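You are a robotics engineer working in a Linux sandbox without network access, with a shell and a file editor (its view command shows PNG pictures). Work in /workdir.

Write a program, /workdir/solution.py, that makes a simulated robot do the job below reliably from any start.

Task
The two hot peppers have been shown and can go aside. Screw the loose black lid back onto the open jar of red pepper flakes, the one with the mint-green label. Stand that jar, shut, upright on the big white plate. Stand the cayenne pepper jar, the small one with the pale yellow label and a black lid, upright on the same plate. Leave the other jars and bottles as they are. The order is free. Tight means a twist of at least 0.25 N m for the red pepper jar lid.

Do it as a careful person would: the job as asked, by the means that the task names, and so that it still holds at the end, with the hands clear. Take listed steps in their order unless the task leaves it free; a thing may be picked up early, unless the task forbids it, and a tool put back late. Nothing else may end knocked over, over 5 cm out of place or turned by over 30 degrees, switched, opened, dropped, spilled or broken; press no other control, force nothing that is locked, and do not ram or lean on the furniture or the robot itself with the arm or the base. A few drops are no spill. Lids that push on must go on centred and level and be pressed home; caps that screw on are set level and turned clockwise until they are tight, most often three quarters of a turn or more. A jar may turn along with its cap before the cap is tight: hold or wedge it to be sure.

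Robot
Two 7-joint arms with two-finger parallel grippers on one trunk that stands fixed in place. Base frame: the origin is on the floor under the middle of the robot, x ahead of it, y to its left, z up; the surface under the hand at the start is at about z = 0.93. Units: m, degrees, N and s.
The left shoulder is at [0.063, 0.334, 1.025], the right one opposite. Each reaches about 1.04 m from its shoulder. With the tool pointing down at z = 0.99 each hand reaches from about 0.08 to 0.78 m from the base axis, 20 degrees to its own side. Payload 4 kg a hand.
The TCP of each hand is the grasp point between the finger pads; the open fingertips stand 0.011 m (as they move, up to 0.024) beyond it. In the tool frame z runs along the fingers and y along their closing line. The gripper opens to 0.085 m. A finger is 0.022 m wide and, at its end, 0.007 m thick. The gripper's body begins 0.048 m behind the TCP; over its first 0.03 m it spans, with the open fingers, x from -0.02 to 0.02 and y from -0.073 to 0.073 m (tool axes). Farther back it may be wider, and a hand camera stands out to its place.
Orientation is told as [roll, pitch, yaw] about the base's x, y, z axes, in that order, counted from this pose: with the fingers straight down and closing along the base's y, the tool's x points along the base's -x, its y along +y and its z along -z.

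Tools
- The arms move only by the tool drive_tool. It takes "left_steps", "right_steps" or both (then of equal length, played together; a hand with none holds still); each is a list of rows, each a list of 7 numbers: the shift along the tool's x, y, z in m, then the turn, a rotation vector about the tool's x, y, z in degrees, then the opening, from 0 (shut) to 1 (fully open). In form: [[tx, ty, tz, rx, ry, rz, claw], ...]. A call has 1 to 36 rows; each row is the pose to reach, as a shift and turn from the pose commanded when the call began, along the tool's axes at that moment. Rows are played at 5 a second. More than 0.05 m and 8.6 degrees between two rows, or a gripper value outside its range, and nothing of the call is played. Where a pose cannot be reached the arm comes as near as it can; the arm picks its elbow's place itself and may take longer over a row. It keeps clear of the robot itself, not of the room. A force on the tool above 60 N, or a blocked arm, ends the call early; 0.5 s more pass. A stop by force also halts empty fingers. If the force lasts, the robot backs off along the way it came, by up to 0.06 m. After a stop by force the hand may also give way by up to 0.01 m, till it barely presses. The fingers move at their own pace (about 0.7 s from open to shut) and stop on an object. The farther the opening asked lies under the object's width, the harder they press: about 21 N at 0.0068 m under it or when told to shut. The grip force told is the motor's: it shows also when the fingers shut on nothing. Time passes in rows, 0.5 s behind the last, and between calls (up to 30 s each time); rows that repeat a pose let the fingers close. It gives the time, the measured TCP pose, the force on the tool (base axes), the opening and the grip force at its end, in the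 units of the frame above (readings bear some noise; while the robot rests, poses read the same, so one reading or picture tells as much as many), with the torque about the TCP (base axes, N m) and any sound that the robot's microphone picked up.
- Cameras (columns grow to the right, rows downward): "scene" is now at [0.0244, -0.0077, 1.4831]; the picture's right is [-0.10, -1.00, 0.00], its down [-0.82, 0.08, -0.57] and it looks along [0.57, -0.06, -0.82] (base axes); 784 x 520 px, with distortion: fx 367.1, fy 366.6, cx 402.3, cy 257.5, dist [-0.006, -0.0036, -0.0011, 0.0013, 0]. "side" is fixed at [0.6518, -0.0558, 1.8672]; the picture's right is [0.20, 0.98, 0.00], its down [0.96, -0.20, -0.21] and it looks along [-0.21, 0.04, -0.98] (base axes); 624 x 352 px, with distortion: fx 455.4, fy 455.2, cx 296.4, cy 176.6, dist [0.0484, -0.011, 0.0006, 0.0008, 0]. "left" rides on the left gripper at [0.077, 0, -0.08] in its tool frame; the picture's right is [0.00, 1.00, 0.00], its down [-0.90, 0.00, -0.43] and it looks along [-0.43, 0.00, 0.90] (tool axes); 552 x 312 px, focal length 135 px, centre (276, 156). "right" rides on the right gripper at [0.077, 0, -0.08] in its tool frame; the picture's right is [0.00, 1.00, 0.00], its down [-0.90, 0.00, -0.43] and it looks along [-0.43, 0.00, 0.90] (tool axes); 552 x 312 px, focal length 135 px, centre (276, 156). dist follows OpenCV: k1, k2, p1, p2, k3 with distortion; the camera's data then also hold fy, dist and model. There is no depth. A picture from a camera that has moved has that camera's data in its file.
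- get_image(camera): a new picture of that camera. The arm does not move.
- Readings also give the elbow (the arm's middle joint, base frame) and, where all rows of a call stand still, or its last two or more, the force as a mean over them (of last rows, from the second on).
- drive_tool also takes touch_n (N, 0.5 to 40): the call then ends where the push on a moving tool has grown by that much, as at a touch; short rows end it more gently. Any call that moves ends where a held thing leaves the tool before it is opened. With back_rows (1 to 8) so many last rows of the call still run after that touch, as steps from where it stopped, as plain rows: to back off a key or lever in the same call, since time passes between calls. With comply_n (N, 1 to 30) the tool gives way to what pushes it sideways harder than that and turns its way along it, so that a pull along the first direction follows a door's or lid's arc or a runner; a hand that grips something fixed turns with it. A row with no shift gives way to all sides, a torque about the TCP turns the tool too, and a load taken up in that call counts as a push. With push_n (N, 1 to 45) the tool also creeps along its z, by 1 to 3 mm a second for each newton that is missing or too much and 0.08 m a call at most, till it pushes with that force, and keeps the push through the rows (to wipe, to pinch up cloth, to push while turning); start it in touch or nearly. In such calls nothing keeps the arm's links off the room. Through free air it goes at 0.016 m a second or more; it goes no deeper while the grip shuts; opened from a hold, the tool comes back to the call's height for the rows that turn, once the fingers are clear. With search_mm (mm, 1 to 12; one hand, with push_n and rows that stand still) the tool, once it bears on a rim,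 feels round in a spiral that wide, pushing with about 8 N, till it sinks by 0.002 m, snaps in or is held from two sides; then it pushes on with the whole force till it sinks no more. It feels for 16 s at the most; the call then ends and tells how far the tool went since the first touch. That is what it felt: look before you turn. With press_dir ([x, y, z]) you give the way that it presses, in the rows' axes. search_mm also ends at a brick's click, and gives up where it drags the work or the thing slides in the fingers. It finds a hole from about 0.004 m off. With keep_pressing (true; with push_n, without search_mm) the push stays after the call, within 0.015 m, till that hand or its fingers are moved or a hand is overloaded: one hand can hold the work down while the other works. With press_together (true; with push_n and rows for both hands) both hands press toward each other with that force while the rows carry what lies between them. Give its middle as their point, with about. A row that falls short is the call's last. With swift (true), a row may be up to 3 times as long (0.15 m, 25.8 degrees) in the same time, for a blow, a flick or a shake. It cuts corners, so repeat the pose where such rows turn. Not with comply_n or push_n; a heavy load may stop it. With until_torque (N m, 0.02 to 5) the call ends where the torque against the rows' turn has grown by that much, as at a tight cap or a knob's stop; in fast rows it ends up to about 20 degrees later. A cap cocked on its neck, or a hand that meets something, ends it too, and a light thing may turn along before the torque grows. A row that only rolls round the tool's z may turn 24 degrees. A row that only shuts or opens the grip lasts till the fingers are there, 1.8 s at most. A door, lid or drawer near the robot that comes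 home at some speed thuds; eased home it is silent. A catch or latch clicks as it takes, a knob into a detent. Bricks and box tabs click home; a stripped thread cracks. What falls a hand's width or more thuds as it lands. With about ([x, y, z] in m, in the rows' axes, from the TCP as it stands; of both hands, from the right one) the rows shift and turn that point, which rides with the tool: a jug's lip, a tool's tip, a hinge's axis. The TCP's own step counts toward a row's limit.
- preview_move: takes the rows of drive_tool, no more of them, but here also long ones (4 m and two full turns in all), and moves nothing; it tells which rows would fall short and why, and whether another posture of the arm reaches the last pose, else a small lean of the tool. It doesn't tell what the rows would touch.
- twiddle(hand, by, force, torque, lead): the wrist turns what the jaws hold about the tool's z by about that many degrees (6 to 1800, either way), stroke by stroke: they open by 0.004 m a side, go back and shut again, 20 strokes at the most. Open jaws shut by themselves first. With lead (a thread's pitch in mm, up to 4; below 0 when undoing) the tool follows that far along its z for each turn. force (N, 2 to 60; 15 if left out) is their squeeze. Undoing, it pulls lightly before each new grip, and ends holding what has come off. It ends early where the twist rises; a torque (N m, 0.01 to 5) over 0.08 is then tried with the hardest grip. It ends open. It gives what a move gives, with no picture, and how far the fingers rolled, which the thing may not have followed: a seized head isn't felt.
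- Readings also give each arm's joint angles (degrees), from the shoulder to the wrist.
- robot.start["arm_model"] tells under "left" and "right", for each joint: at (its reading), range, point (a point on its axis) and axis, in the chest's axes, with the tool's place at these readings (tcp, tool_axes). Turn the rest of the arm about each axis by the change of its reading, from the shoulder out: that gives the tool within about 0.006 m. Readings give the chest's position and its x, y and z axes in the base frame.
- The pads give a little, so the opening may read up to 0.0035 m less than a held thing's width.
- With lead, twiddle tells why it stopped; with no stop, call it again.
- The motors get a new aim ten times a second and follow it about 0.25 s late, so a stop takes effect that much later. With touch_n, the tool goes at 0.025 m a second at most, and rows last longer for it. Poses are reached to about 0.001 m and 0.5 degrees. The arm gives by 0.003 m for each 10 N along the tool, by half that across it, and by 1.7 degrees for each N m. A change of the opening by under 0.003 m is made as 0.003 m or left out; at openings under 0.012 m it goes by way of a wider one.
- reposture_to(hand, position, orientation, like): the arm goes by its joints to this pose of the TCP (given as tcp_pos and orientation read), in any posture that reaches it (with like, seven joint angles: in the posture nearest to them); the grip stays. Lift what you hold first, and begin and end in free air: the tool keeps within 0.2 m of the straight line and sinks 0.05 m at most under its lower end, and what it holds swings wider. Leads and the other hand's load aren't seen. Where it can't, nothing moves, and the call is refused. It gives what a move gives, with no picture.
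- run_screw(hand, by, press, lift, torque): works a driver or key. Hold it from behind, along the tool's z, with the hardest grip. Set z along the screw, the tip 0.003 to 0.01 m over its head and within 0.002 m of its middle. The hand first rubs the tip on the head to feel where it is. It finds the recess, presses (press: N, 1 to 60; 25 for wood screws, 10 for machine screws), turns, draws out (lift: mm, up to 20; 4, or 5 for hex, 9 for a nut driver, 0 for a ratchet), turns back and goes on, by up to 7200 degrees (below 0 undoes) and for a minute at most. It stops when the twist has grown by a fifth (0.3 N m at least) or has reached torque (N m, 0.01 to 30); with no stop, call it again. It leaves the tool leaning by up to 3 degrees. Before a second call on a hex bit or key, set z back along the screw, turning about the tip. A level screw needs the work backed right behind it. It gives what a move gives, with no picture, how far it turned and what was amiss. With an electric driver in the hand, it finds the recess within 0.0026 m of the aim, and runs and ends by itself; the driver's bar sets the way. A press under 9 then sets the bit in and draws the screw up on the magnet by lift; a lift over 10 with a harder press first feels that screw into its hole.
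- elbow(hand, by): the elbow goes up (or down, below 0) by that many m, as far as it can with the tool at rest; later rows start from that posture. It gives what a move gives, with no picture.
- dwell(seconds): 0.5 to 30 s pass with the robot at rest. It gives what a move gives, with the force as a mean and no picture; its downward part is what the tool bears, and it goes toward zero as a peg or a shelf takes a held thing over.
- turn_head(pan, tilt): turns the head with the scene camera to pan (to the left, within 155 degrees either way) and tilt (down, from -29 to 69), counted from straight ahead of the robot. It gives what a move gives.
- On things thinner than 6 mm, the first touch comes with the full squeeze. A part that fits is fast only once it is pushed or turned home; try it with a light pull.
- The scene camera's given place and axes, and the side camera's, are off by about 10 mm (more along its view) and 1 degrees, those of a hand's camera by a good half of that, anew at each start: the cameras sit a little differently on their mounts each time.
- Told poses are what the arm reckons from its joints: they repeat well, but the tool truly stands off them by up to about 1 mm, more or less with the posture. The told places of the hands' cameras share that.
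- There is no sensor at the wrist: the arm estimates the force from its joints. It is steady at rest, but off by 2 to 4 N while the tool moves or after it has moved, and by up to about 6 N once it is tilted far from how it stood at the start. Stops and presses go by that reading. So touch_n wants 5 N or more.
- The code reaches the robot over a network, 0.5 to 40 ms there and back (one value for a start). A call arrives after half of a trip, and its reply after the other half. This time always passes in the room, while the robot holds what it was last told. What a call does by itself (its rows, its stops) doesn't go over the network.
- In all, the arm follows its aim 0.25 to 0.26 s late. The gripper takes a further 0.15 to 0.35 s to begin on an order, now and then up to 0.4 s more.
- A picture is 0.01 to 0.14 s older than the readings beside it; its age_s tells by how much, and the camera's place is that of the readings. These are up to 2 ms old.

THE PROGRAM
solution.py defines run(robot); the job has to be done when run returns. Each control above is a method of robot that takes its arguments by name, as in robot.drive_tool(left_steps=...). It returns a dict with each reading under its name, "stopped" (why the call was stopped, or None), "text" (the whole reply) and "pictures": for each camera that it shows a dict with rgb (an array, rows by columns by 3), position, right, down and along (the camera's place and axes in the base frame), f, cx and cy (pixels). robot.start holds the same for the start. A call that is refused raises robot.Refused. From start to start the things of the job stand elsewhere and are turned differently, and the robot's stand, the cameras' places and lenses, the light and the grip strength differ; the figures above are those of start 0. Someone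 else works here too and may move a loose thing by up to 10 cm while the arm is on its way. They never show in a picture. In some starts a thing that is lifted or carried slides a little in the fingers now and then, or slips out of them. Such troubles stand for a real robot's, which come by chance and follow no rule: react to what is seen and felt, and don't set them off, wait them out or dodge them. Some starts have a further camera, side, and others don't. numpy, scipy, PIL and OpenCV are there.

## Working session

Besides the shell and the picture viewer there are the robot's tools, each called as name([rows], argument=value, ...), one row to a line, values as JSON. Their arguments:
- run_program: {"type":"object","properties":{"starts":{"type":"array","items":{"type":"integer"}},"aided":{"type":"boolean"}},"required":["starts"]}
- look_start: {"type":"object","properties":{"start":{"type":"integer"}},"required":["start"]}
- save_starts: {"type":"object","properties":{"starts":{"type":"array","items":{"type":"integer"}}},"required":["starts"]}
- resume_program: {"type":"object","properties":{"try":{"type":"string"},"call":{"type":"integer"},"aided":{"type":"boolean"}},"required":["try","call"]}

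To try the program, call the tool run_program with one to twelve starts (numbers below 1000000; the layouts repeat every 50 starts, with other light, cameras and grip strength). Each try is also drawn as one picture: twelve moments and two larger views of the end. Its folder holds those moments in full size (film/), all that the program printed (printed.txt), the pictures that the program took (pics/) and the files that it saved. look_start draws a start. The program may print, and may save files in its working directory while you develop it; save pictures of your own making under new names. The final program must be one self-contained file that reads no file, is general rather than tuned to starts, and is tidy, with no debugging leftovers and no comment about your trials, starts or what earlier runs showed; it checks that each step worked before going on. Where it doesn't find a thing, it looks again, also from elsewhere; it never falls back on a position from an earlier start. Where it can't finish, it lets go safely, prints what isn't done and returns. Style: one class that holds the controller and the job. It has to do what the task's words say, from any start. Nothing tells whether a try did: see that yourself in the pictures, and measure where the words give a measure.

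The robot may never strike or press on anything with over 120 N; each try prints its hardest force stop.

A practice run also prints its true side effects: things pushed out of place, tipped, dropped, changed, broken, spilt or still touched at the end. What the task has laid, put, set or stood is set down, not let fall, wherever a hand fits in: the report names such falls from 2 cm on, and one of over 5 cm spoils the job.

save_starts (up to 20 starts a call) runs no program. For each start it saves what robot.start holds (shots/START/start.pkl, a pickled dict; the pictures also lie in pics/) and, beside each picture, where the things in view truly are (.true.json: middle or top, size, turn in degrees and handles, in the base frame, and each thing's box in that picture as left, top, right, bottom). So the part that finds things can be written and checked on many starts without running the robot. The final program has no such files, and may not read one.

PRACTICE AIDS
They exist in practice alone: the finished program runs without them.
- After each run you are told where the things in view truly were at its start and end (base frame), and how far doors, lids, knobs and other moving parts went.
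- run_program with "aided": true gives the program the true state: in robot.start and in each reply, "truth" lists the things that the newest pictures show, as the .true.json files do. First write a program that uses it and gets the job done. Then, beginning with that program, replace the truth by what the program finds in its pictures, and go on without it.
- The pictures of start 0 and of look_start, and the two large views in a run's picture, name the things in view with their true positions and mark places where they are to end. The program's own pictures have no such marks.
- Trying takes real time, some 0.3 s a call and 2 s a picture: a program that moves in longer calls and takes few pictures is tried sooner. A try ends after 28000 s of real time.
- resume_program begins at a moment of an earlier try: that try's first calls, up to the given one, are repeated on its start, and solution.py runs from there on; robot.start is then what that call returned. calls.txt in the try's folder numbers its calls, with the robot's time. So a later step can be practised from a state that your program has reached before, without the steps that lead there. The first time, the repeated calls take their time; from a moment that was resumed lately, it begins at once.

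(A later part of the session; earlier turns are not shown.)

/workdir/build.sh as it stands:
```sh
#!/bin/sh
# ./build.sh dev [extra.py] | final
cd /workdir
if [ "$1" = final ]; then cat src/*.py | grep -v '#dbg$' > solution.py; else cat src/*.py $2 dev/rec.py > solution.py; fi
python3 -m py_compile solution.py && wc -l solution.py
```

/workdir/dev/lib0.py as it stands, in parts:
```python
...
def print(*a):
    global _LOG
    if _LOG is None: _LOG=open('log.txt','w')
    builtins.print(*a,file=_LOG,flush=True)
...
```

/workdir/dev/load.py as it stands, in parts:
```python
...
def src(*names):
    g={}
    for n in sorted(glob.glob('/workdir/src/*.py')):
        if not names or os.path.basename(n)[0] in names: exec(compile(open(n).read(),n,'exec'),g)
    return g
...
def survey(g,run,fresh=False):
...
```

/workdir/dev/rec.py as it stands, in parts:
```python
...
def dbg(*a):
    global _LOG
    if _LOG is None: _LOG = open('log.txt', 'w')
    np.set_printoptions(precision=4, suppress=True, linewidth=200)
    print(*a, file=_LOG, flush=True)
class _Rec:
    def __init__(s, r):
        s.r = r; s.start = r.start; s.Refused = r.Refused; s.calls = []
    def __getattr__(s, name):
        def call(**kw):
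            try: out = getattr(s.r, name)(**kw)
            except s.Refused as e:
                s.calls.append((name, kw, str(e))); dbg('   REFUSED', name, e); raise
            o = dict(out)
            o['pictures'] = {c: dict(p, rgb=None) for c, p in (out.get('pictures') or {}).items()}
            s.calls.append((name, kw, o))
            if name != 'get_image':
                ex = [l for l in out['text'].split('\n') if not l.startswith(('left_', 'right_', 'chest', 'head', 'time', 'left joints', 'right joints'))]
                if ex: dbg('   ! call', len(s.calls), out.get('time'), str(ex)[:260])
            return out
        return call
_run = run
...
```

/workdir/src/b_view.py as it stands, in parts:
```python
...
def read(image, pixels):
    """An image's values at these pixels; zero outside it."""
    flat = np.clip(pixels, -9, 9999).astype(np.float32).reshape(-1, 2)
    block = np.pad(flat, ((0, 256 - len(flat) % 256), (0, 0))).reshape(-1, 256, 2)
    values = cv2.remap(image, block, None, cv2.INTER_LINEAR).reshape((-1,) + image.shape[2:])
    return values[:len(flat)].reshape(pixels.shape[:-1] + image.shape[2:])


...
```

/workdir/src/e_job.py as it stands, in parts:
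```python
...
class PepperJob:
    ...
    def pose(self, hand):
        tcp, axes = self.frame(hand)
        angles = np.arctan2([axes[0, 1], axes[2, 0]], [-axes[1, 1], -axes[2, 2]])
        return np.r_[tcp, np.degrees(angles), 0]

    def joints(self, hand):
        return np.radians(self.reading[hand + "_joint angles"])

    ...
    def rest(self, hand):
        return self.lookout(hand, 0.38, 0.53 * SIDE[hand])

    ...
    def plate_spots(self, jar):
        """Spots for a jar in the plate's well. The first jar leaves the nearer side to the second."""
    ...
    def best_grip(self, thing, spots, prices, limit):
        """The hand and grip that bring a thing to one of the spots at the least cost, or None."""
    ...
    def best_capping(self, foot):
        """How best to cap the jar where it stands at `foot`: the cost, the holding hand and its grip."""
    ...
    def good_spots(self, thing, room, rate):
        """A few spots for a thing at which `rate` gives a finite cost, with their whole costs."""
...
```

```bash
cd /workdir && sed -n 420,830p src/e_job.py
```

```text
        hand, way = np.unravel_index(costs.argmin(), costs.shape)
        return costs.min(), HANDS[hand], HEADINGS[way]

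    def good_spots(self, thing, room, rate):
        """A few spots for a thing at which `rate` gives a finite cost, with their whole costs."""
        good = []
        spots, costs = self.free_spots(thing, room)
        reach = np.min([apart(spots, arm.pivots[1]) for arm in self.arms.values()], 0)
        tried = 0
        for spot, cost in zip(spots[reach < 0.64], costs[reach < 0.64]):
            if all(apart(spot, other) > 0.04 for other, _ in good):
                rating, tried = rate(spot), tried + 1
                if np.isfinite(rating):
                    good.append((spot, cost - 2 * apart(spot, thing.foot) + rating))
                if len(good) >= 8 or tried >= 80:
                    break
        return np.array([spot for spot, _ in good]), np.array([cost for _, cost in good])

    # ------------------------------------------------------------ handling things

    def playable(self, hand, paths):
        """The first of the paths that the robot itself finds within reach."""
        for path in paths[:6]:
            rows = rows_along(path, FAST)
            rows = rows[np.unique(np.linspace(0, len(rows) - 1, 30).round().astype(int))]
            if hand + " hand would fall short" not in self.robot.preview_move(**self.steps(hand, rows)):
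                return path
        raise RuntimeError(f"the {hand} hand finds no way")

    def travel(self, hand, goal):
        """Take the empty hand to a pose, over all that stands between."""
        heights = self.heights(hand=hand)
        routes = self.routes(hand, goal, heights) or self.routes(hand, goal, self.heights())
        self.move(hand, self.playable(hand, [path for _, path in routes])[1:], FAST)

    def close_in(self, hand, goal, thing):
        """Bring the open hand the last way to a thing."""
        path = between(self.pose(hand), goal, 20)
        needed = lowest(path, hand_points(OPENING), widen(self.heights(thing), SNUG))
        path[0, :, 2] = np.maximum(path[0, :, 2], np.maximum.accumulate(needed[0, ::-1])[::-1])
        self.move(hand, np.vstack([path[0], goal]))
        self.settle(hand, goal)

    def approach(self, hand, thing, grip):
        """Go to just before a grip, looking twice on the way; give the grip as corrected by that."""
        planned, axis = thing.foot, thing.axis
        self.set_opening(hand, OPENING)
        first = self.view_pose(hand, grip)
        if first is None:
            raise RuntimeError(f"the {hand} hand finds no place to see the {thing.name} from")
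        self.travel(hand, first)
        views = self.look(hand, "scene")
        self.confirm(thing, views, closely=True)
        if self.anything_moved(views) or apart(thing.foot, planned) > 0.012:
            raise RuntimeError("something has been moved")
        near = shifted(grip, thing.foot - planned - 0.045 * tool_axes(grip)[:, 2])
        near[2] = max(near[2], lowest(near, hand_points(OPENING), widen(self.heights(thing), SNUG)))
        self.close_in(hand, near, thing)
        if not self.confirm(thing, self.look(hand), closely=True):
            raise RuntimeError(f"the {thing.name} is not where it was")
        if apart(thing.foot, planned) > 0.015 or thing.axis @ axis < 0.97:
            raise RuntimeError(f"the {thing.name} has been moved")
        return shifted(grip, thing.foot - planned)

    def gripping(self, hand):
        return self.opening[hand] == 0 and 0.039 < self.width(hand) < 0.054

    def take(self, hand, thing, grip):
        """Grip a thing where it stands, and note how it sits between the fingers."""
        dbg('take', self.reading['time'], hand, thing.name, grip)  #dbg
        self.close_in(hand, self.approach(hand, thing, grip), thing)
        self.set_opening(hand, 0)
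        if not self.gripping(hand):
            raise RuntimeError(f"the grip on the {thing.name} missed")
        tcp, axes = self.frame(hand)
        hold = hold_of(thing, tcp, axes)
        foot, fit = refine(self.look(hand), thing.looks, tcp + axes @ hold.foot, thing.axis, 0.004)
        dbg('  gripped', self.pose(hand), self.width(hand), self.reading[hand + '_grasp_force'], 'seen', thing.foot, 'in hand', foot, round(fit, 2), np.degrees(self.joints(hand)))  #dbg
        if fit > thing.fit:
            thing.foot = foot
            hold = hold_of(thing, tcp, axes)
        thing.foot = tcp + axes @ hold.foot
        self.held[hand] = thing, hold

    def has_slid(self, hand, view):
        """Tell whether the held thing sits otherwise than it did, and note how it sits now."""
        thing, hold = self.held[hand]
        if not self.gripping(hand):
            raise RuntimeError(f"the {thing.name} slipped out of the fingers")
        tcp, axes = self.frame(hand)
        changes = np.r_[[[0, 0, 0]], combine(np.arange(-0.044, 0.005, 0.004), np.arange(-0.012, 0.013, 0.004),
                                             np.arange(-24, 25, 4))]
        across = np.cross((0, 1, 0), hold.axis)
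        leans = Rotation.from_euler("y", changes[:, 2], degrees=True)
        feet = leans.apply(hold.foot + changes[:, :1] * hold.axis + changes[:, 1:2] * across)
        fits = fit_thing([view], thing.looks, tcp + feet @ axes.T, leans.apply(hold.axis) @ axes.T, 0.002)
        best = (fits - np.abs(changes) @ (2, 6, 0.003)).argmax()
        dbg('  hold', self.pose(hand), self.width(hand), round(fits[0], 2), round(fits[best], 2), changes[best])  #dbg
        if fits[best] < max(fits[0] + 0.12, 0.8 * thing.fit):
            return False
        hold.foot, hold.axis = feet[best], leans[int(best)].apply(hold.axis)
        return True

    def carry(self, hand, paths):
        """Carry the held thing to just above a path's end, watching it and the room on the way.
        Give that end, or None if something has changed and the way must be planned anew."""
        thing, _ = self.held[hand]
        path = self.playable(hand, paths)
        dbg('carry', self.reading['time'], path[[0, len(path) // 2, -1]].ravel(), 'rise', round(path[:, 2].max() - path[0, 2], 3))  #dbg
        rows = rows_along(path[:-1], CAREFUL if thing is self.pepper and not self.lid_on else SLOW)
        for part in np.array_split(rows, len(rows) // 9 + 1):
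            arrived = self.drive({hand: part})
            views = self.look(hand, "scene")
            if self.has_slid(hand, views[0]) | self.anything_moved(views) or not arrived:
                return None
        return path[-1]

    def deliver(self, hand, find_spots):
        """Stand the held thing on one of the spots that `find_spots` gives, and let go of it."""
        thing, hold = self.held[hand]
        for _ in range(5):
            goal = self.carry(hand, self.best_delivery(hand, hold, *find_spots(), self.heights(thing, hand))[1])
            if goal is not None:
                break
        else:
            raise RuntimeError(f"the {thing.name} does not stay in the fingers")
        touched = self.lower(hand, goal, 0.015)
        dbg('  down', self.reading['time'], touched, self.pose(hand), goal)  #dbg
        if not touched:
            raise RuntimeError(f"the {thing.name} did not touch down")
        thing.foot, thing.axis = goal[:3] + tool_axes(goal) @ hold.foot, UP
        self.release(hand)

    def release(self, hand):
        """Open the fingers and lift them clear of the thing between them."""
        self.set_opening(hand, OPENING)
        self.held.pop(hand, None)
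        pose = self.pose(hand)
        clear = lowest(pose, hand_points(OPENING), widen(self.heights(), 0.015))
        self.slide(hand, shifted(pose, np.clip(clear - pose[2], 0.01, 0.09) * UP))

    def withdraw(self, hand, thing=None):
        """Take an open hand to its rest, on the way checking the thing that it has set down."""
        seen = True
        if thing is not None:
            pose = self.view_pose(hand, np.r_[thing.foot + thing.height / 2 * UP, self.pose(hand)[3:]])
            if pose is not None:
                self.travel(hand, pose)
            seen = self.confirm(thing, self.look(hand, "scene"), closely=True)
        if apart(self.pose(hand), self.rest(hand)) > 0.01:
            self.travel(hand, self.rest(hand))
        if not seen:
            raise RuntimeError(f"the {thing.name} is not where it was put")

    def bring(self, thing, find_spots, limit=np.inf):
        """Move a thing to one of the spots; False if there is no way within the limit of cost."""
        spots, prices = find_spots()
        choice = self.best_grip(thing, spots, prices, limit) if len(spots) else None
        if choice is None:
            return False
        hand, grip = choice
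        self.take(hand, thing, grip)
        self.deliver(hand, find_spots)
        self.withdraw(hand, thing)
        return True

    def shift(self, thing, room, rate, limit=np.inf):
        """Move a thing on the counter to where `rate` finds it better off."""
        spots = self.good_spots(thing, room, rate)
        dbg('shift', self.reading['time'], thing.name, np.c_[spots[0][:, :2], spots[1]].round(2).tolist() if len(spots[0]) else None)  #dbg
        return self.bring(thing, lambda: spots, limit)

    # ------------------------------------------------------------ the lid

    def best_probe(self, foot):
        """The cost, pose and hand for reaching from above to a lid that lies at `foot`."""
        choices = [(*self.best_lid_grip(hand, foot, self.heights(self.lid, hand), 0), hand) for hand in HANDS]
        return min(choices, key=lambda choice: choice[0])

    def feel_lid(self, hand, grip):
        """Find out with the shut fingertips whether the lid lies with its top or its hollow upward."""
        grip = self.approach(hand, self.lid, grip)
        top = np.r_[grip[:2], self.lid.foot[2] + LID_HEIGHT + tip_reach(0), grip[3:]]
        self.move(hand, shifted(top, 0.015 * UP))
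        self.set_opening(hand, 0)
        self.lid_up = self.lower(hand, top, 0.008)
        dbg('  felt', self.lid_up, self.pose(hand), top)  #dbg
        self.move(hand, shifted(top, 0.02 * UP))
        self.set_opening(hand, OPENING)
        self.withdraw(hand)

    def flip_lid(self, hand, heading):
        """Turn the lid over in two quarter turns, standing it on its edge between them."""
        def about(middle, height, tilt, grip):
            """The pose at this tilt with the lid's middle at that height, the lid held as by `grip`."""
            pose = np.r_[middle[:2], middle[2] + height, heading, tilt, 0]
            offset = (middle + LID_HEIGHT / 2 * UP - grip[:3]) @ tool_axes(grip)
            return shifted(pose, -tool_axes(pose) @ offset)

        self.take(hand, self.lid, lid_pose(self.lid.foot, heading, FLIP_TILTS[0]))
        self.lid_up = None
        foot, tilts = self.lid.foot, np.linspace(*FLIP_TILTS, 10)
        first, second = (lid_pose(foot, heading, tilt) for tilt in FLIP_TILTS)
        for grip, height in ((first, LID_RADIUS), (second, LID_HEIGHT / 2)):
            if grip is second:
                self.move(hand, [about(foot, LID_RADIUS, tilt, grip) for tilt in tilts[::-1]])
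                self.set_opening(hand, 0)
            self.move(hand, [about(foot, LID_RADIUS + LIFT, tilt, grip) for tilt in tilts])
            if not self.gripping(hand):
                raise RuntimeError("the lid slipped while it was turned over")
            self.lower(hand, about(foot, height, tilts[-1], grip), 0.004)
            self.set_opening(hand, 2 * LID_RADIUS + 0.007)
        self.release(hand)
        self.withdraw(hand, self.lid)

    def right_lid(self):
        """Do the next thing toward a lid that is known to lie top up; False if there is no way."""
        if self.lid_up is None:
            cost, grip, hand = self.best_probe(self.lid.foot)
            if not np.isfinite(cost):
                return self.shift(self.lid, 0.06, lambda spot: self.best_probe(spot)[0])
            self.feel_lid(hand, grip)
        else:
            cost, hand, heading = self.best_flip(self.lid.foot)
            if not np.isfinite(cost):
                return self.shift(self.lid, 0.07, lambda spot: self.best_flip(spot)[0])
            self.flip_lid(hand, heading)
        return True

    def seat_lid(self, hand):
        """Lower the held lid onto the jar's neck, feeling for it if it meets the rim."""
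        hold = self.held[hand][1]
        seat = setting_down(hold, [self.pepper.foot + LID_SEATED * UP], [self.pose(hand)[3]])[0]
        for _ in range(3):
            self.move(hand, shifted(seat, 0.016 * UP))
            self.settle(hand, shifted(seat, 0.016 * UP))
            dbg('  hover', self.pose(hand), 'jar', self.pepper.foot, hold.foot); self.look(hand, OTHER[hand])  #dbg
            if not self.lower(hand, shifted(seat, 0.008 * UP), 0.016) or not self.gripping(hand):
                break
            dbg('  touch', self.pose(hand), self.reading[hand + '_contact_force'])  #dbg
            if self.pose(hand)[2] > seat[2] + 0.003:
                self.drive({hand: np.array([self.pose(hand)] * 2)}, push_n=8, search_mm=6)
                dbg('  search', self.pose(hand))  #dbg
            if self.pose(hand)[2] < seat[2] + 0.003 and self.gripping(hand):
                return
            self.move(hand, np.r_[self.pose(hand)[:2], seat[2] + 0.016, seat[3:]])
        raise RuntimeError("the lid did not go onto the neck")

    def twist(self, hand):
        """The torque about the vertical that the resting hand feels."""
        self.reading = self.robot.dwell(seconds=0.5)
        return self.reading[hand + "_wrist_torque"][2]

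    def screw(self, hand, heading):
        """Turn the seated lid clockwise, stroke by stroke, till it resists with the twist asked for."""
        tcp, axes = self.frame(hand)
        middle = tcp + axes @ self.held[hand][1].foot
        turned, resisted = 0, False
        for _ in range(10):
            start = self.pose(hand)
            end = np.r_[start[:3], heading - STROKE, 0, 0]
            if resisted:
                idle, twist = self.twist(hand), 0
                while twist < TWIST_ASKED and self.pose(hand)[3] > end[3]:
                    self.move(hand, self.pose(hand) - (0, 0, 0, 2.5 if twist > 0.2 else 5, 0, 0))
                    twist = self.twist(hand) - idle
                    dbg('   creep', self.pose(hand), round(twist, 2), self.reading[OTHER[hand] + '_wrist_torque'][2])  #dbg
                self.set_opening(hand, OPENING)
                twist += idle - self.twist(hand)
                dbg('  twist', round(twist, 2), turned)  #dbg
                if twist > TWIST_ENOUGH:
                    return
                resisted = False
            else:
                resisted = not self.slide(hand, end, 0.016 if turned < 150 else 0.011, push_n=5, until_torque=0.3)
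            turned += start[3] - self.pose(hand)[3]
            dbg('  stroke', self.reading['time'], self.pose(hand), round(turned), resisted, self.reading[hand + '_wrist_torque'][2])  #dbg
            self.set_opening(hand, OPENING)
            height = self.pepper.foot[2] + LID_SEATED + LID_GRIP - 0.003 * min(1, turned / 270)
            again = np.r_[middle[:2], height, heading + STROKE, 0, 0]
            self.move(hand, again, FAST)
            self.settle(hand, again)
            self.set_opening(hand, 0)
            if not self.gripping(hand):
                raise RuntimeError("the lid is gone from the jar")
        raise RuntimeError("the lid does not get tight")

    def cap(self, holder, grip):
        """Hold the jar with one hand while the other fetches the lid and screws it on."""
        hand, heading = OTHER[holder], grip[3]
        self.take(holder, self.pepper, grip)
        over = np.r_[self.pepper.foot + (LID_SEATED + LID_GRIP) * UP, heading, 0, 0]
        if self.lid_on:
            self.set_opening(hand, OPENING)
            self.travel(hand, shifted(over, 0.04 * UP))
            self.move(hand, over)
            self.set_opening(hand, 0)
            self.lid.foot = self.pepper.foot + LID_SEATED * UP
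            self.held[hand] = self.lid, hold_of(self.lid, *self.frame(hand))
        else:
            self.take(hand, self.lid, self.best_lid_grip(hand, self.lid.foot, self.heights(self.lid, hand), heading)[1])
            self.lid_up = None
            routes = self.routes(hand, shifted(over, 0.016 * UP), self.heights(self.lid, hand), self.held[hand][1])
            if self.carry(hand, [path for _, path in routes]) is None:
                raise RuntimeError("the lid has shifted in the fingers")
            self.seat_lid(hand)
            self.lid_on = True
        self.screw(hand, heading)
        self.tight = True
        self.pepper.looks = [MINT_LABEL, LID_ON_JAR]
        self.release(hand)
        self.withdraw(hand)
        self.release(holder)
        self.withdraw(holder, self.pepper)
        return True

    def shut_jar(self, limit):
        """Do the next thing toward shutting the jar; False if there is no way within the limit of cost."""
        if self.pepper.foot is None or self.lid.foot is None and not self.lid_on:
            return False
        if not self.lid_on and not self.lid_up:
            return self.right_lid()
        standing = upright(self.pepper) and self.pepper.foot[2] < COUNTER + PLATE_FLOOR + 0.002
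        cost, holder, grip = self.best_capping(self.pepper.foot) if standing else (np.inf, None, None)
        dbg('capping', self.reading['time'], round(cost, 2), holder, grip)  #dbg
        if cost > 0.9 and self.shift(self.pepper, 0.05, lambda spot: self.best_capping(spot)[0], min(limit, cost)):
            return True
        if holder is None:
            return False
        if not self.lid_on:
            joints = self.weigh(holder, grip[None], self.heights(self.pepper))[1]
            crowded = stamp_arm(self.heights(self.lid), grip, forward(self.arms[holder], joints)[2][0])

            def rate(spot):
                return self.best_lid_grip(OTHER[holder], spot, crowded, grip[3])[0] + apart(spot, self.pepper.foot)

            if not np.isfinite(rate(self.lid.foot)):
                return self.shift(self.lid, 0.05, rate)
        return self.cap(holder, grip)

    # ------------------------------------------------------------ the job

    def left_to_do(self):
        return ([] if self.tight else ["screwing the lid onto the red pepper jar"]) + [
            f"standing the {jar.name} on the plate" for jar in (self.pepper, self.cayenne) if not self.served(jar)]

    def serve(self, jar):
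        """Stand a jar on the plate; False if it is there already, or if there is no way."""
        if jar.foot is None or self.plate.foot is None or self.served(jar):
            return False
        dbg('serve', self.reading['time'], jar.name)  #dbg
        return self.bring(jar, lambda: self.plate_spots(jar))

    def advance(self):
        """Do the next step; False if none can be done. The cayenne jar goes early if it may be in the way."""
        if self.tight:
            return self.serve(self.pepper) or self.serve(self.cayenne)
        return self.shut_jar(2.0) or self.serve(self.cayenne) or self.shut_jar(np.inf)

    def let_go(self):
        """Set down what the hands still bear, open them and take them to their rests."""
        for hand in sorted(HANDS, key=lambda hand: -self.pose(hand)[2]):
            thing, hold = self.held.get(hand, (None, None))
            tcp, axes = self.frame(hand)
            if thing is not None:
                thing.foot = tcp + axes @ hold.foot
                borne = thing.foot[2] < self.ground(thing.foot) + 0.002 or thing is self.lid and self.lid_on
                if self.gripping(hand) and not borne:
                    try:
                        self.deliver(hand, lambda: [part[:20] for part in self.free_spots(thing, 0.04)])
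                    except RuntimeError:
                        self.lower(hand, np.r_[self.pose(hand)[:2], COUNTER + LID_GRIP, self.pose(hand)[3:]], 0)
                thing.foot[2] = self.ground(thing.foot)
            if apart(self.pose(hand), self.rest(hand)) > 0.01:
                self.release(hand)
                self.withdraw(hand)

    def take_stock(self, thoroughly):
        """Make sure where the things are, by a new survey if a look from the rests does not tell."""
        views = self.look("scene", *HANDS)
        if thoroughly or not all([thing.foot is not None and self.confirm(thing, views) for thing in self.loose_things()]):
            self.survey(self.sweep({hand: self.rest(hand) for hand in HANDS}))

    def run(self):
        first_views = [self.view(hand, self.robot.start["pictures"][hand]) for hand in HANDS]
        self.reading = self.robot.turn_head(pan=0, tilt=44)
        self.survey(first_views + self.sweep(self.unfold()))
        stuck = 0
        for _ in range(24):
            try:
                if self.left_to_do() and self.advance():
                    stuck = 0
                    continue
                done = not self.left_to_do()
                stuck += not done
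                if stuck > 2:
                    break
                self.take_stock(thoroughly=not done)
                if not self.left_to_do():
                    break
            except RuntimeError as trouble:
                dbg('TROUBLE', self.reading['time'], trouble)  #dbg
                self.let_go()
                self.take_stock(thoroughly=False)
        for task in self.left_to_do():
            print("Not done:", task)


def run(robot):
    PepperJob(robot).run()
```

```bash
cd /workdir && cat > dev/t9.py <<'E'
import sys;sys.path.insert(0,'dev')
from load import *
g=src();g['dbg']=print
g['PepperJob'].picture=g['PepperJob'].view
for run in sys.argv[1:]:
    print('=====',run)
    t=time.time();J,V=survey(g,'011_start'+run)
    J.clutter=np.full((200,300),1,np.float32)
    J.survey(V);print('survey',time.time()-t)
    # put hands at rest
    for h in ('left','right'):
        p=J.rest(h);q=g['follow'](J.arms[h],J.joints(h),np.pad(g['between'](J.pose(h),p,30),((0,0),(0,2),(0,0)),'edge'))[0][0,-1]
        from scipy.spatial.transform import Rotation
        J.reading=dict(J.reading);J.reading[h+'_tcp_pos']=p[:3];J.reading[h+'_joint angles']=np.degrees(q)
        J.reading[h+'_orientation']=Rotation.from_matrix(g['tool_axes'](p)@g['FINGERS_DOWN']).as_euler('xyz',degrees=True)
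        print(h,np.degrees(q),J.pose(h),p)
    if J.pepper.foot is not None:
        t=time.time();c=J.best_capping(J.pepper.foot);print('capping',c,time.time()-t)
        if c[0]>.9:
            t=time.time();sp=J.good_spots(J.pepper,0.05,lambda s:J.best_capping(s)[0]);print(np.c_[sp[0],sp[1]] if len(sp[0]) else None,time.time()-t)
            if len(sp[0]):t=time.time();print('grip',J.best_grip(J.pepper,*sp,np.inf),time.time()-t)
    for jar in (J.cayenne,J.pepper):
        if jar.foot is not None:
            t=time.time();print('serve',jar.name,J.best_grip(jar,*J.plate_spots(jar),np.inf),time.time()-t)
E
python3 dev/t9.py 213 214 2>&1 | tail -60
```

```text
===== 213
  locate plate [0.353 0.066 0.93 ] [0. 0. 1.] 0.54
  locate red pepper jar [ 0.653 -0.006  0.93 ] [0. 0. 1.] 0.59
  locate cayenne jar [0.586 0.291 0.93 ] [0. 0. 1.] 0.65
  locate lid [0.55  0.128 0.93 ] [0. 0. 1.] 0.81
Traceback (most recent call last):
  File "/workdir/dev/t9.py", line 9, in <module>
    J.survey(V);print('survey',time.time()-t)
    ~~~~~~~~^^^
  File "/workdir/src/e_job.py", line 177, in survey
    dbg('survey', self.reading['time'], {c: np.r_[m[:3] * 1000, np.degrees(m[3:])].round(1).tolist() for c, m in self.mounts.items()})  #dbg
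                  ~~~~~~~~~~~~^^^^^^^^
KeyError: 'time'
```

```bash
cd /workdir && sed -i "s/    J.clutter=np.full/    J.reading=dict(J.reading,time=0);J.clutter=np.full/" dev/t9.py && python3 dev/t9.py 213 214 2>&1 | tail -60
```

```text
===== 213
  locate plate [0.353 0.066 0.93 ] [0. 0. 1.] 0.54
  locate red pepper jar [ 0.653 -0.006  0.93 ] [0. 0. 1.] 0.59
  locate cayenne jar [0.586 0.291 0.93 ] [0. 0. 1.] 0.65
  locate lid [0.55  0.128 0.93 ] [0. 0. 1.] 0.81
survey 0 {'left': [-0.7, -3.7, 1.4, 0.0, -0.7, -0.0], 'right': [-3.0, 2.5, 3.1, 0.2, -0.1, 0.1], 'scene': [2.8, -14.5, 11.7, -0.9, 0.2, -0.3]}
survey 4.818092346191406
left [-14.835   1.1    18.488  61.167  -0.932 101.309   1.671] [ 0.38   0.53   1.295 31.281 16.487  0.   ] [ 0.38   0.53   1.295 31.281 16.487  0.   ]
right [-14.803   1.035  18.493  61.247  -0.924 101.24    1.696] [  0.38   -0.53    1.295 -31.236  16.539   0.   ] [  0.38   -0.53    1.295 -31.236  16.539   0.   ]
capping (inf, None, None) 0.009979009628295898
[[ 0.627 -0.047  0.93   1.539]
 [ 0.603  0.002  0.93   0.306]
 [ 0.627  0.052  0.93   0.425]
 [ 0.577 -0.047  0.93   1.235]
 [ 0.652  0.102  0.93   1.05 ]
 [ 0.553  0.002  0.93   0.189]
 [ 0.553 -0.097  0.93   1.199]
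 [ 0.577  0.052  0.93   0.295]] 3.0468909740448
  option left [ 0.653 -0.006  0.985 30.    75.     0.   ] 0.0 0.37 to [ 0.603  0.002  0.985 30.    75.     0.   ] rise 0.007
grip ('left', array([ 0.653, -0.006,  0.985, 30.   , 75.   ,  0.   ])) 0.2851746082305908
  option left [  0.586   0.291   0.985 -75.     75.      0.   ] 0.0 0.95 to [   0.319    0.046    0.994 -120.      75.       0.   ] rise 0.037
  option right [ 0.586  0.291  0.985  0.    75.     0.   ] 0.0 0.9 to [ 0.373  0.099  0.994 15.    75.     0.   ] rise 0.037
  option left [  0.586   0.291   0.99  -90.     60.      0.   ] 0.04 0.65 to [   0.319    0.085    0.999 -105.      60.       0.   ] rise 0.037
  option left [ 0.586  0.291  0.99  30.    60.     0.   ] 0.04 0.6 to [ 0.319  0.085  0.999 30.    60.     0.   ] rise 0.037
serve cayenne jar ('left', array([ 0.586,  0.291,  0.99 , 30.   , 60.   ,  0.   ])) 11.369513034820557
  option left [ 0.653 -0.006  0.985 30.    75.     0.   ] 0.0 1.38 to [ 0.387  0.046  0.994 15.    75.     0.   ] rise 0.037
  option left [  0.653  -0.006   0.99  -90.     60.      0.   ] 0.04 1.09 to [  0.353   0.027   0.999 -90.     60.      0.   ] rise 0.037
serve red pepper jar ('left', array([  0.653,  -0.006,   0.99 , -90.   ,  60.   ,   0.   ])) 11.26273226737976
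===== 214
  locate plate [ 0.441 -0.196  0.93 ] [0. 0. 1.] 0.41
  locate red pepper jar [0.861 0.251 0.93 ] [0. 0. 1.] 0.52
  locate cayenne jar [0.726 0.325 0.93 ] [0. 0. 1.] 0.65
  locate lid [0.599 0.08  0.93 ] [0. 0. 1.] 0.76
survey 0 {'left': [-1.7, 2.0, 13.6, 0.4, -0.2, -0.1], 'right': [-5.5, -3.9, 2.3, 0.4, -0.6, 0.0], 'scene': [5.7, -3.6, -16.0, 0.2, 0.6, 0.8]}
survey 3.700779676437378
left [-14.834   1.102  18.463  61.175  -0.92  101.319   1.62 ] [ 0.38   0.53   1.295 31.313 16.466  0.   ] [ 0.38   0.53   1.295 31.313 16.466  0.   ]
right [-14.831   1.225  18.42   61.024  -0.807 101.486   1.175] [  0.38   -0.53    1.295 -31.735  16.335   0.   ] [  0.38   -0.53    1.295 -31.735  16.335   0.   ]
capping (inf, None, None) 0.011777877807617188
[[0.678 0.228 0.93  0.489]
 [0.652 0.177 0.93  0.754]
 [0.627 0.252 0.93  0.224]
 [0.678 0.428 0.93  0.268]
 [0.603 0.203 0.93  0.274]
 [0.603 0.303 0.93  0.134]
 [0.627 0.377 0.93  0.144]
 [0.577 0.252 0.93  0.134]] 1.8663125038146973
  option left [  0.861   0.251   0.985 -60.     75.      0.   ] 0.15 1.68 to [  0.627   0.377   0.985 -60.     75.      0.   ] rise 0.066
  option left [  0.861   0.251   0.99  -60.     60.      0.   ] 0.19 1.15 to [  0.627   0.377   0.99  -60.     60.      0.   ] rise 0.044
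  option left [  0.861   0.251   1.    -60.     45.      0.   ] 0.3 0.77 to [  0.627   0.377   1.    -60.     45.      0.   ] rise 0.017
grip ('left', array([  0.861,   0.251,   1.   , -60.   ,  45.   ,   0.   ])) 2.630089282989502
  option left [  0.726   0.325   0.985 -75.     75.      0.   ] 0.0 1.14 to [  0.422  -0.229   0.994 -90.     75.      0.   ] rise 0.037
  option left [  0.726   0.325   0.99  -75.     60.      0.   ] 0.04 0.92 to [  0.408  -0.215   0.999 -75.     60.      0.   ] rise 0.037
serve cayenne jar ('left', array([  0.726,   0.325,   0.99 , -75.   ,  60.   ,   0.   ])) 9.514262676239014
  option left [  0.861   0.251   0.985 -60.     75.      0.   ] 0.15 5.65 to [   0.422   -0.229    0.994 -105.      75.       0.   ] rise 0.093
  option left [  0.861   0.251   0.99  -60.     60.      0.   ] 0.19 4.31 to [  0.441  -0.235   0.999 -75.     60.      0.   ] rise 0.062
  option left [  0.861   0.251   1.    -60.     45.      0.   ] 0.3 2.95 to [  0.441  -0.235   1.009 -60.     45.      0.   ] rise 0.037
serve red pepper jar ('left', array([  0.861,   0.251,   1.   , -60.   ,  45.   ,   0.   ])) 6.158329248428345
```

```bash
cd /workdir && python3 - <<'E'
s=open('dev/rec.py').read()
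s=s.replace("""            return out
""","""            elif out.get('truth'):
                tr = out['truth']; tr = tr['things'] if isinstance(tr, dict) else tr
                for t in tr:
                    n = t['name']
                    if any(k in n for k in ('red pepper jar', 'cayenne', 'plate')):
                        v = (np.round(t.get('centre', t.get('top', [0, 0, 0])), 4).tolist(), np.round(t.get('size', 0), 3).tolist())
                        old = s.seen.get(n)
                        if old is None or np.abs(np.subtract(old[0], v[0])).max() > 0.0009 or old[1] != v[1]:
                            s.seen[n] = v; dbg('      TRUE', len(s.calls), n, v, t.get('turn', t.get('yaw')))
            return out
""").replace("s.calls = []","s.calls = []; s.seen = {}")
open('dev/rec.py','w').write(s)
E
python3 -c "
import json;d=json.load(open('/workdir/shots/13/pics/000_scene.true.json'))
for t in d['things']:print(t)" | cut -c1-260; ./build.sh dev
```

```text
{'name': 'red pepper jar', 'centre': [0.654, -0.005, 0.982], 'size': [0.048, 0.048, 0.103], 'yaw': -34.0, 'tilt': 0, 'foot_top_z': [0.93, 1.033], 'box': [528, 155, 566, 209]}
{'name': 'dinner plate', 'centre': [0.348, 0.064, 0.942], 'size': [0.27, 0.266, 0.025], 'yaw': 88.0, 'tilt': 0, 'foot_top_z': [0.93, 0.955], 'box': [389, 237, 553, 378]}
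{'name': 'cayenne pepper jar', 'centre': [0.585, 0.293, 0.982], 'size': [0.048, 0.048, 0.103], 'yaw': 163.0, 'tilt': 0, 'foot_top_z': [0.93, 1.033], 'box': [385, 155, 409, 193]}
{'name': 'cayenne pepper jar lid', 'centre': [0.585, 0.293, 1.029], 'size': [0.049, 0.049, 0.016], 'yaw': 163.0, 'tilt': 0, 'foot_top_z': [1.021, 1.037], 'box': [384, 139, 409, 159]}
{'name': 'red pepper jar lid', 'centre': [0.55, 0.13, 0.938], 'size': [0.049, 0.049, 0.016], 'yaw': -90.0, 'tilt': 0, 'foot_top_z': [0.93, 0.946], 'box': [452, 203, 477, 226]}
{'name': 'butter block', 'centre': [0.751, 0.209, 0.986], 'size': [0.061, 0.104, 0.037], 'yaw': -91.0, 'tilt': 0, 'foot_top_z': [0.968, 1.005], 'box': [448, 112, 478, 154]}
{'name': 'butter block', 'centre': [0.749, 0.208, 0.949], 'size': [0.071, 0.108, 0.038], 'yaw': -89.0, 'tilt': 0, 'foot_top_z': [0.93, 0.968], 'box': [436, 130, 478, 169]}
{'name': 'ramekin', 'centre': [0.62, -0.9, 0.953], 'size': [0.09, 0.088, 0.046], 'yaw': -90.0, 'tilt': 0, 'foot_top_z': [0.93, 0.976]}
{'name': 'tallow jar lid', 'centre': [0.797, 0.136, 1.045], 'size': [0.073, 0.072, 0.015], 'yaw': -77.0, 'tilt': 0, 'foot_top_z': [1.037, 1.052], 'box': [483, 94, 517, 117]}
{'name': 'curry powder jar lid', 'centre': [0.735, -0.305, 1.036], 'size': [0.045, 0.044, 0.014], 'yaw': -92.0, 'tilt': 0, 'foot_top_z': [1.029, 1.043], 'box': [710, 163, 742, 184]}
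{'name': 'white wine vinegar bottle cap', 'centre': [0.791, 0.059, 1.188], 'size': [0.033, 0.032, 0.02], 'yaw': -85.0, 'tilt': 0, 'foot_top_z': [1.178, 1.198], 'box': [546, 33, 567, 51]}
{'name': 'tallow jar', 'centre': [0.797, 0.136, 0.989], 'size': [0.072, 0.072, 0.119], 'yaw': -77.0, 'tilt': 0, 'foot_top_z': [0.93, 1.049], 'box': [476, 110, 514, 157]}
{'name': 'curry powder jar', 'centre': [0.735, -0.305, 0.985], 'size': [0.048, 0.048, 0.11], 'yaw': -92.0, 'tilt': 0, 'foot_top_z': [0.93, 1.04], 'box': [679, 174, 731, 222]}
{'name': 'white wine vinegar bottle', 'centre': [0.791, 0.059, 1.062], 'size': [0.068, 0.068, 0.264], 'yaw': -85.0, 'tilt': 0, 'foot_top_z': [0.93, 1.194], 'box': [507, 49, 562, 166]}
{'name': 'balsamic vinegar bottle cap', 'centre': [0.786, -0.005, 1.187], 'size': [0.033, 0.033, 0.021], 'yaw': -93.0, 'tilt': 0, 'foot_top_z': [1.176, 1.197], 'box': [580, 39, 603, 59]}
{'name': 'stone ground mustard bottle cap', 'centre': [0.726, -0.24, 1.086], 'size': [0.035, 0.034, 0.019], 'yaw': -92.0, 'tilt': 0, 'foot_top_z': [1.076, 1.095], 'box': [690, 136, 718, 156]}
1495 solution.py
```

```bash
cd /workdir && sed -i "s/np.round(t.get('size', 0), 3).tolist())/t.get('tilt'))/" dev/rec.py && ./build.sh dev
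```

```text
1495 solution.py
```

run_program(starts=[13], aided=true)

```text
start 13: the program ran to its end; ended at 3 s after 3 calls; force stops 0; side effects: none; picture: runs/012_start13/film.png
truly, at the start (base frame, m): red pepper jar middle [0.654, -0.005, 0.982], turned -34.0 degrees; dinner plate middle [0.348, 0.064, 0.942], turned 88.0 degrees; cayenne pepper jar middle [0.585, 0.293, 0.982], turned 163.0 degrees; cayenne pepper jar lid middle [0.585, 0.293, 1.029], turned 163.0 degrees; red pepper jar lid middle [0.55, 0.13, 0.938], turned -90.0 degrees; butter block middle [0.751, 0.209, 0.986], turned -91.0 degrees; butter block middle [0.749, 0.208, 0.949], turned -89.0 degrees; ramekin middle [0.62, -0.9, 0.953], turned -90.0 degrees; tallow jar lid middle [0.797, 0.136, 1.045], turned -77.0 degrees; curry powder jar lid middle [0.735, -0.305, 1.036], turned -92.0 degrees; white wine vinegar bottle cap middle [0.791, 0.059, 1.188], turned -85.0 degrees; tallow jar middle [0.797, 0.136, 0.989], turned -77.0 degrees; curry powder jar middle [0.735, -0.305, 0.985], turned -92.0 degrees; white wine vinegar bottle middle [0.791, 0.059, 1.062], turned -85.0 degrees; balsamic vinegar bottle cap middle [0.786, -0.005, 1.187], turned -93.0 degrees; stone ground mustard bottle cap middle [0.726, -0.24, 1.086], turned -92.0 degrees
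truly, at the end (base frame, m): red pepper jar middle [0.654, -0.005, 0.982], turned -34.0 degrees; dinner plate middle [0.348, 0.064, 0.942], turned 88.0 degrees; cayenne pepper jar middle [0.585, 0.293, 0.982], turned 163.0 degrees; cayenne pepper jar lid middle [0.585, 0.293, 1.029], turned 163.0 degrees; red pepper jar lid middle [0.55, 0.13, 0.938], turned -90.0 degrees; white wine vinegar bottle cap middle [0.791, 0.059, 1.188], turned -85.0 degrees; butter block middle [0.751, 0.209, 0.986], turned -91.0 degrees; balsamic vinegar bottle cap middle [0.786, -0.005, 1.187], turned -93.0 degrees; curry powder jar lid middle [0.735, -0.305, 1.036], turned -92.0 degrees; tallow jar lid middle [0.797, 0.136, 1.045], turned -77.0 degrees
CRASH )(**kw)
               ~~~~~~~~~~~~~~~~~~^^^^^^
           ~~~~~~~~~~~~^^
Refused: row 1 steps farther than a row can; nothing moved
```

```bash
cd /workdir && cat runs/012_start13/log.txt; python3 -c "
import pickle,numpy as np
np.set_printoptions(precision=3,suppress=True,linewidth=170)
d=pickle.load(open('runs/012_start13/rec.pkl','rb'))
for n,k,o in d['calls']:
    print(n);
    for a,b in k.items(): print(a,np.array(b)[:3] if isinstance(b,list) else b)
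    print(o if isinstance(o,str) else o['text'])
"
```

```text
   ! call 2 3.1 ['right hand out of reach, approached as far as the arm can: row 3 (row 3: joint 6 at its end (1 is at the shoulder); short by 0.008 m and 1.0 degrees)']
   REFUSED drive_tool row 1 steps farther than a row can; nothing moved
Traceback (most recent call last):
  File "solution.py", line 1490, in run
    try: _run(r)
         ~~~~^^^
  File "solution.py", line 1451, in run
    PepperJob(robot).run()
    ~~~~~~~~~~~~~~~~~~~~^^
  File "solution.py", line 1428, in run
    self.survey(first_views + self.sweep(self.unfold()))
                              ~~~~~~~~~~^^^^^^^^^^^^^^^
  File "solution.py", line 771, in sweep
    self.drive_both({hand: [poses[hand], stops[hand]] for hand in HANDS})
    ~~~~~~~~~~~~~~~^^^^^^^^^^^^^^^^^^^^^^^^^^^^^^^^^^^^^^^^^^^^^^^^^^^^^^
  File "solution.py", line 690, in drive_both
    return self.drive({hand: np.pad(poses, ((0, count - len(poses)), (0, 0)), "edge")
           ~~~~~~~~~~^^^^^^^^^^^^^^^^^^^^^^^^^^^^^^^^^^^^^^^^^^^^^^^^^^^^^^^^^^^^^^^^
  File "solution.py", line 681, in drive
    self.reading = self.robot.drive_tool(**steps, **options)
                   ~~~~~~~~~~~~~~~~~~~~~^^^^^^^^^^^^^^^^^^^^
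  File "solution.py", line 1467, in call
    try: out = getattr(s.r, name)(**kw)
               ~~~~~~~~~~~~~~~~~~^^^^^^
Refused: row 1 steps farther than a row can; nothing moved

cpu 0 calls 3
turn_head
pan 0
tilt 44
time: 1.4
left_tcp_pos: [0.4046, 0.2189, 1.1441]
left_orientation: [0.0, 0.0, 0.0]
left_contact_force: [0.1, 0.1, 0.1]
left_wrist_torque: [0.0, 0.03, 0.0]
left_width: 0.0851
left_grasp_force: 0.0
left_joint angles: [-4.6, 8.0, -26.5, 80.8, 3.5, 92.1, 158.4]
left_elbow: [0.1151, 0.3402, 1.4421]
right_tcp_pos: [0.4562, -0.592, 1.144]
right_orientation: [0.0, 0.0, 0.0]
right_contact_force: [0.0, -0.1, 0.0]
right_wrist_torque: [0.02, 0.01, 0.01]
right_width: 0.0851
right_grasp_force: 0.0
right_joint angles: [-13.8, 24.4, 35.6, 60.6, -14.1, 98.9, -135.4]
right_elbow: [0.2311, -0.379, 1.4059]
chest position: [0.0001, -0.0, 1.0246]
chest axes: [[1.0, 0.0, 0.0], [0.0, 1.0, 0.0], [0.0, 0.0, 1.0]]
head pan, tilt: [0.0, 44.0]
drive_tool
left_steps [[ 0.     0.    -0.038  0.     0.    -0.     1.   ]
 [ 0.     0.    -0.075  0.     0.    -0.     1.   ]
 [ 0.     0.    -0.103  0.034 -0.948 -1.877  1.   ]]
right_steps [[ 0.     0.    -0.039  0.     0.     0.     1.   ]
 [ 0.     0.    -0.078  0.     0.     0.     1.   ]
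 [ 0.     0.    -0.102 -0.004 -0.767  2.839  1.   ]]
time: 3.1
left_tcp_pos: [0.404, 0.2187, 1.2476]
left_orientation: [-0.3, -1.1, 1.7]
left_contact_force: [-0.4, 1.8, 0.4]
left_wrist_torque: [-0.28, 0.05, -0.06]
left_width: 0.0851
left_grasp_force: 0.0
left_joint angles: [-1.9, 10.2, -26.7, 58.9, 5.2, 110.7, 155.7]
left_elbow: [0.1308, 0.338, 1.4389]
right_tcp_pos: [0.4554, -0.5917, 1.2384]
right_orientation: [-0.2, -0.8, -1.9]
right_contact_force: [0.9, -0.2, 0.1]
right_wrist_torque: [-0.04, 0.05, -0.15]
right_width: 0.0851
right_grasp_force: 0.0
right_joint angles: [-32.5, 27.3, 3.6, 34.4, -2.2, 117.6, -147.3]
right_elbow: [0.22, -0.438, 1.399]
right hand out of reach, approached as far as the arm can: row 3 (row 3: joint 6 at its end (1 is at the shoulder); short by 0.008 m and 1.0 degrees)
left joints allow a turn about the tool's z of: [20.0, -340.0]
right joints allow a turn about the tool's z of: [30.0, -330.0]
chest position: [0.0001, -0.0, 1.0246]
chest axes: [[1.0, 0.0, 0.0], [0.0, 1.0, 0.0], [0.0, 0.0, 1.0]]
head pan, tilt: [0.0, 44.0]
drive_tool
left_steps [[  0.02   -0.025  -0.036   9.222 -11.311 -25.144   1.   ]
 [  0.042  -0.05   -0.039   9.742 -10.515 -20.797   1.   ]
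 [  0.064  -0.075  -0.042  10.213  -9.712 -16.448   1.   ]]
right_steps [[  0.025   0.022  -0.045  -3.716 -21.262  79.66    1.   ]
 [  0.052   0.045  -0.047  -3.736 -19.326  79.413   1.   ]
 [  0.079   0.068  -0.05   -3.688 -17.399  79.149   1.   ]]
row 1 steps farther than a row can; nothing moved
```

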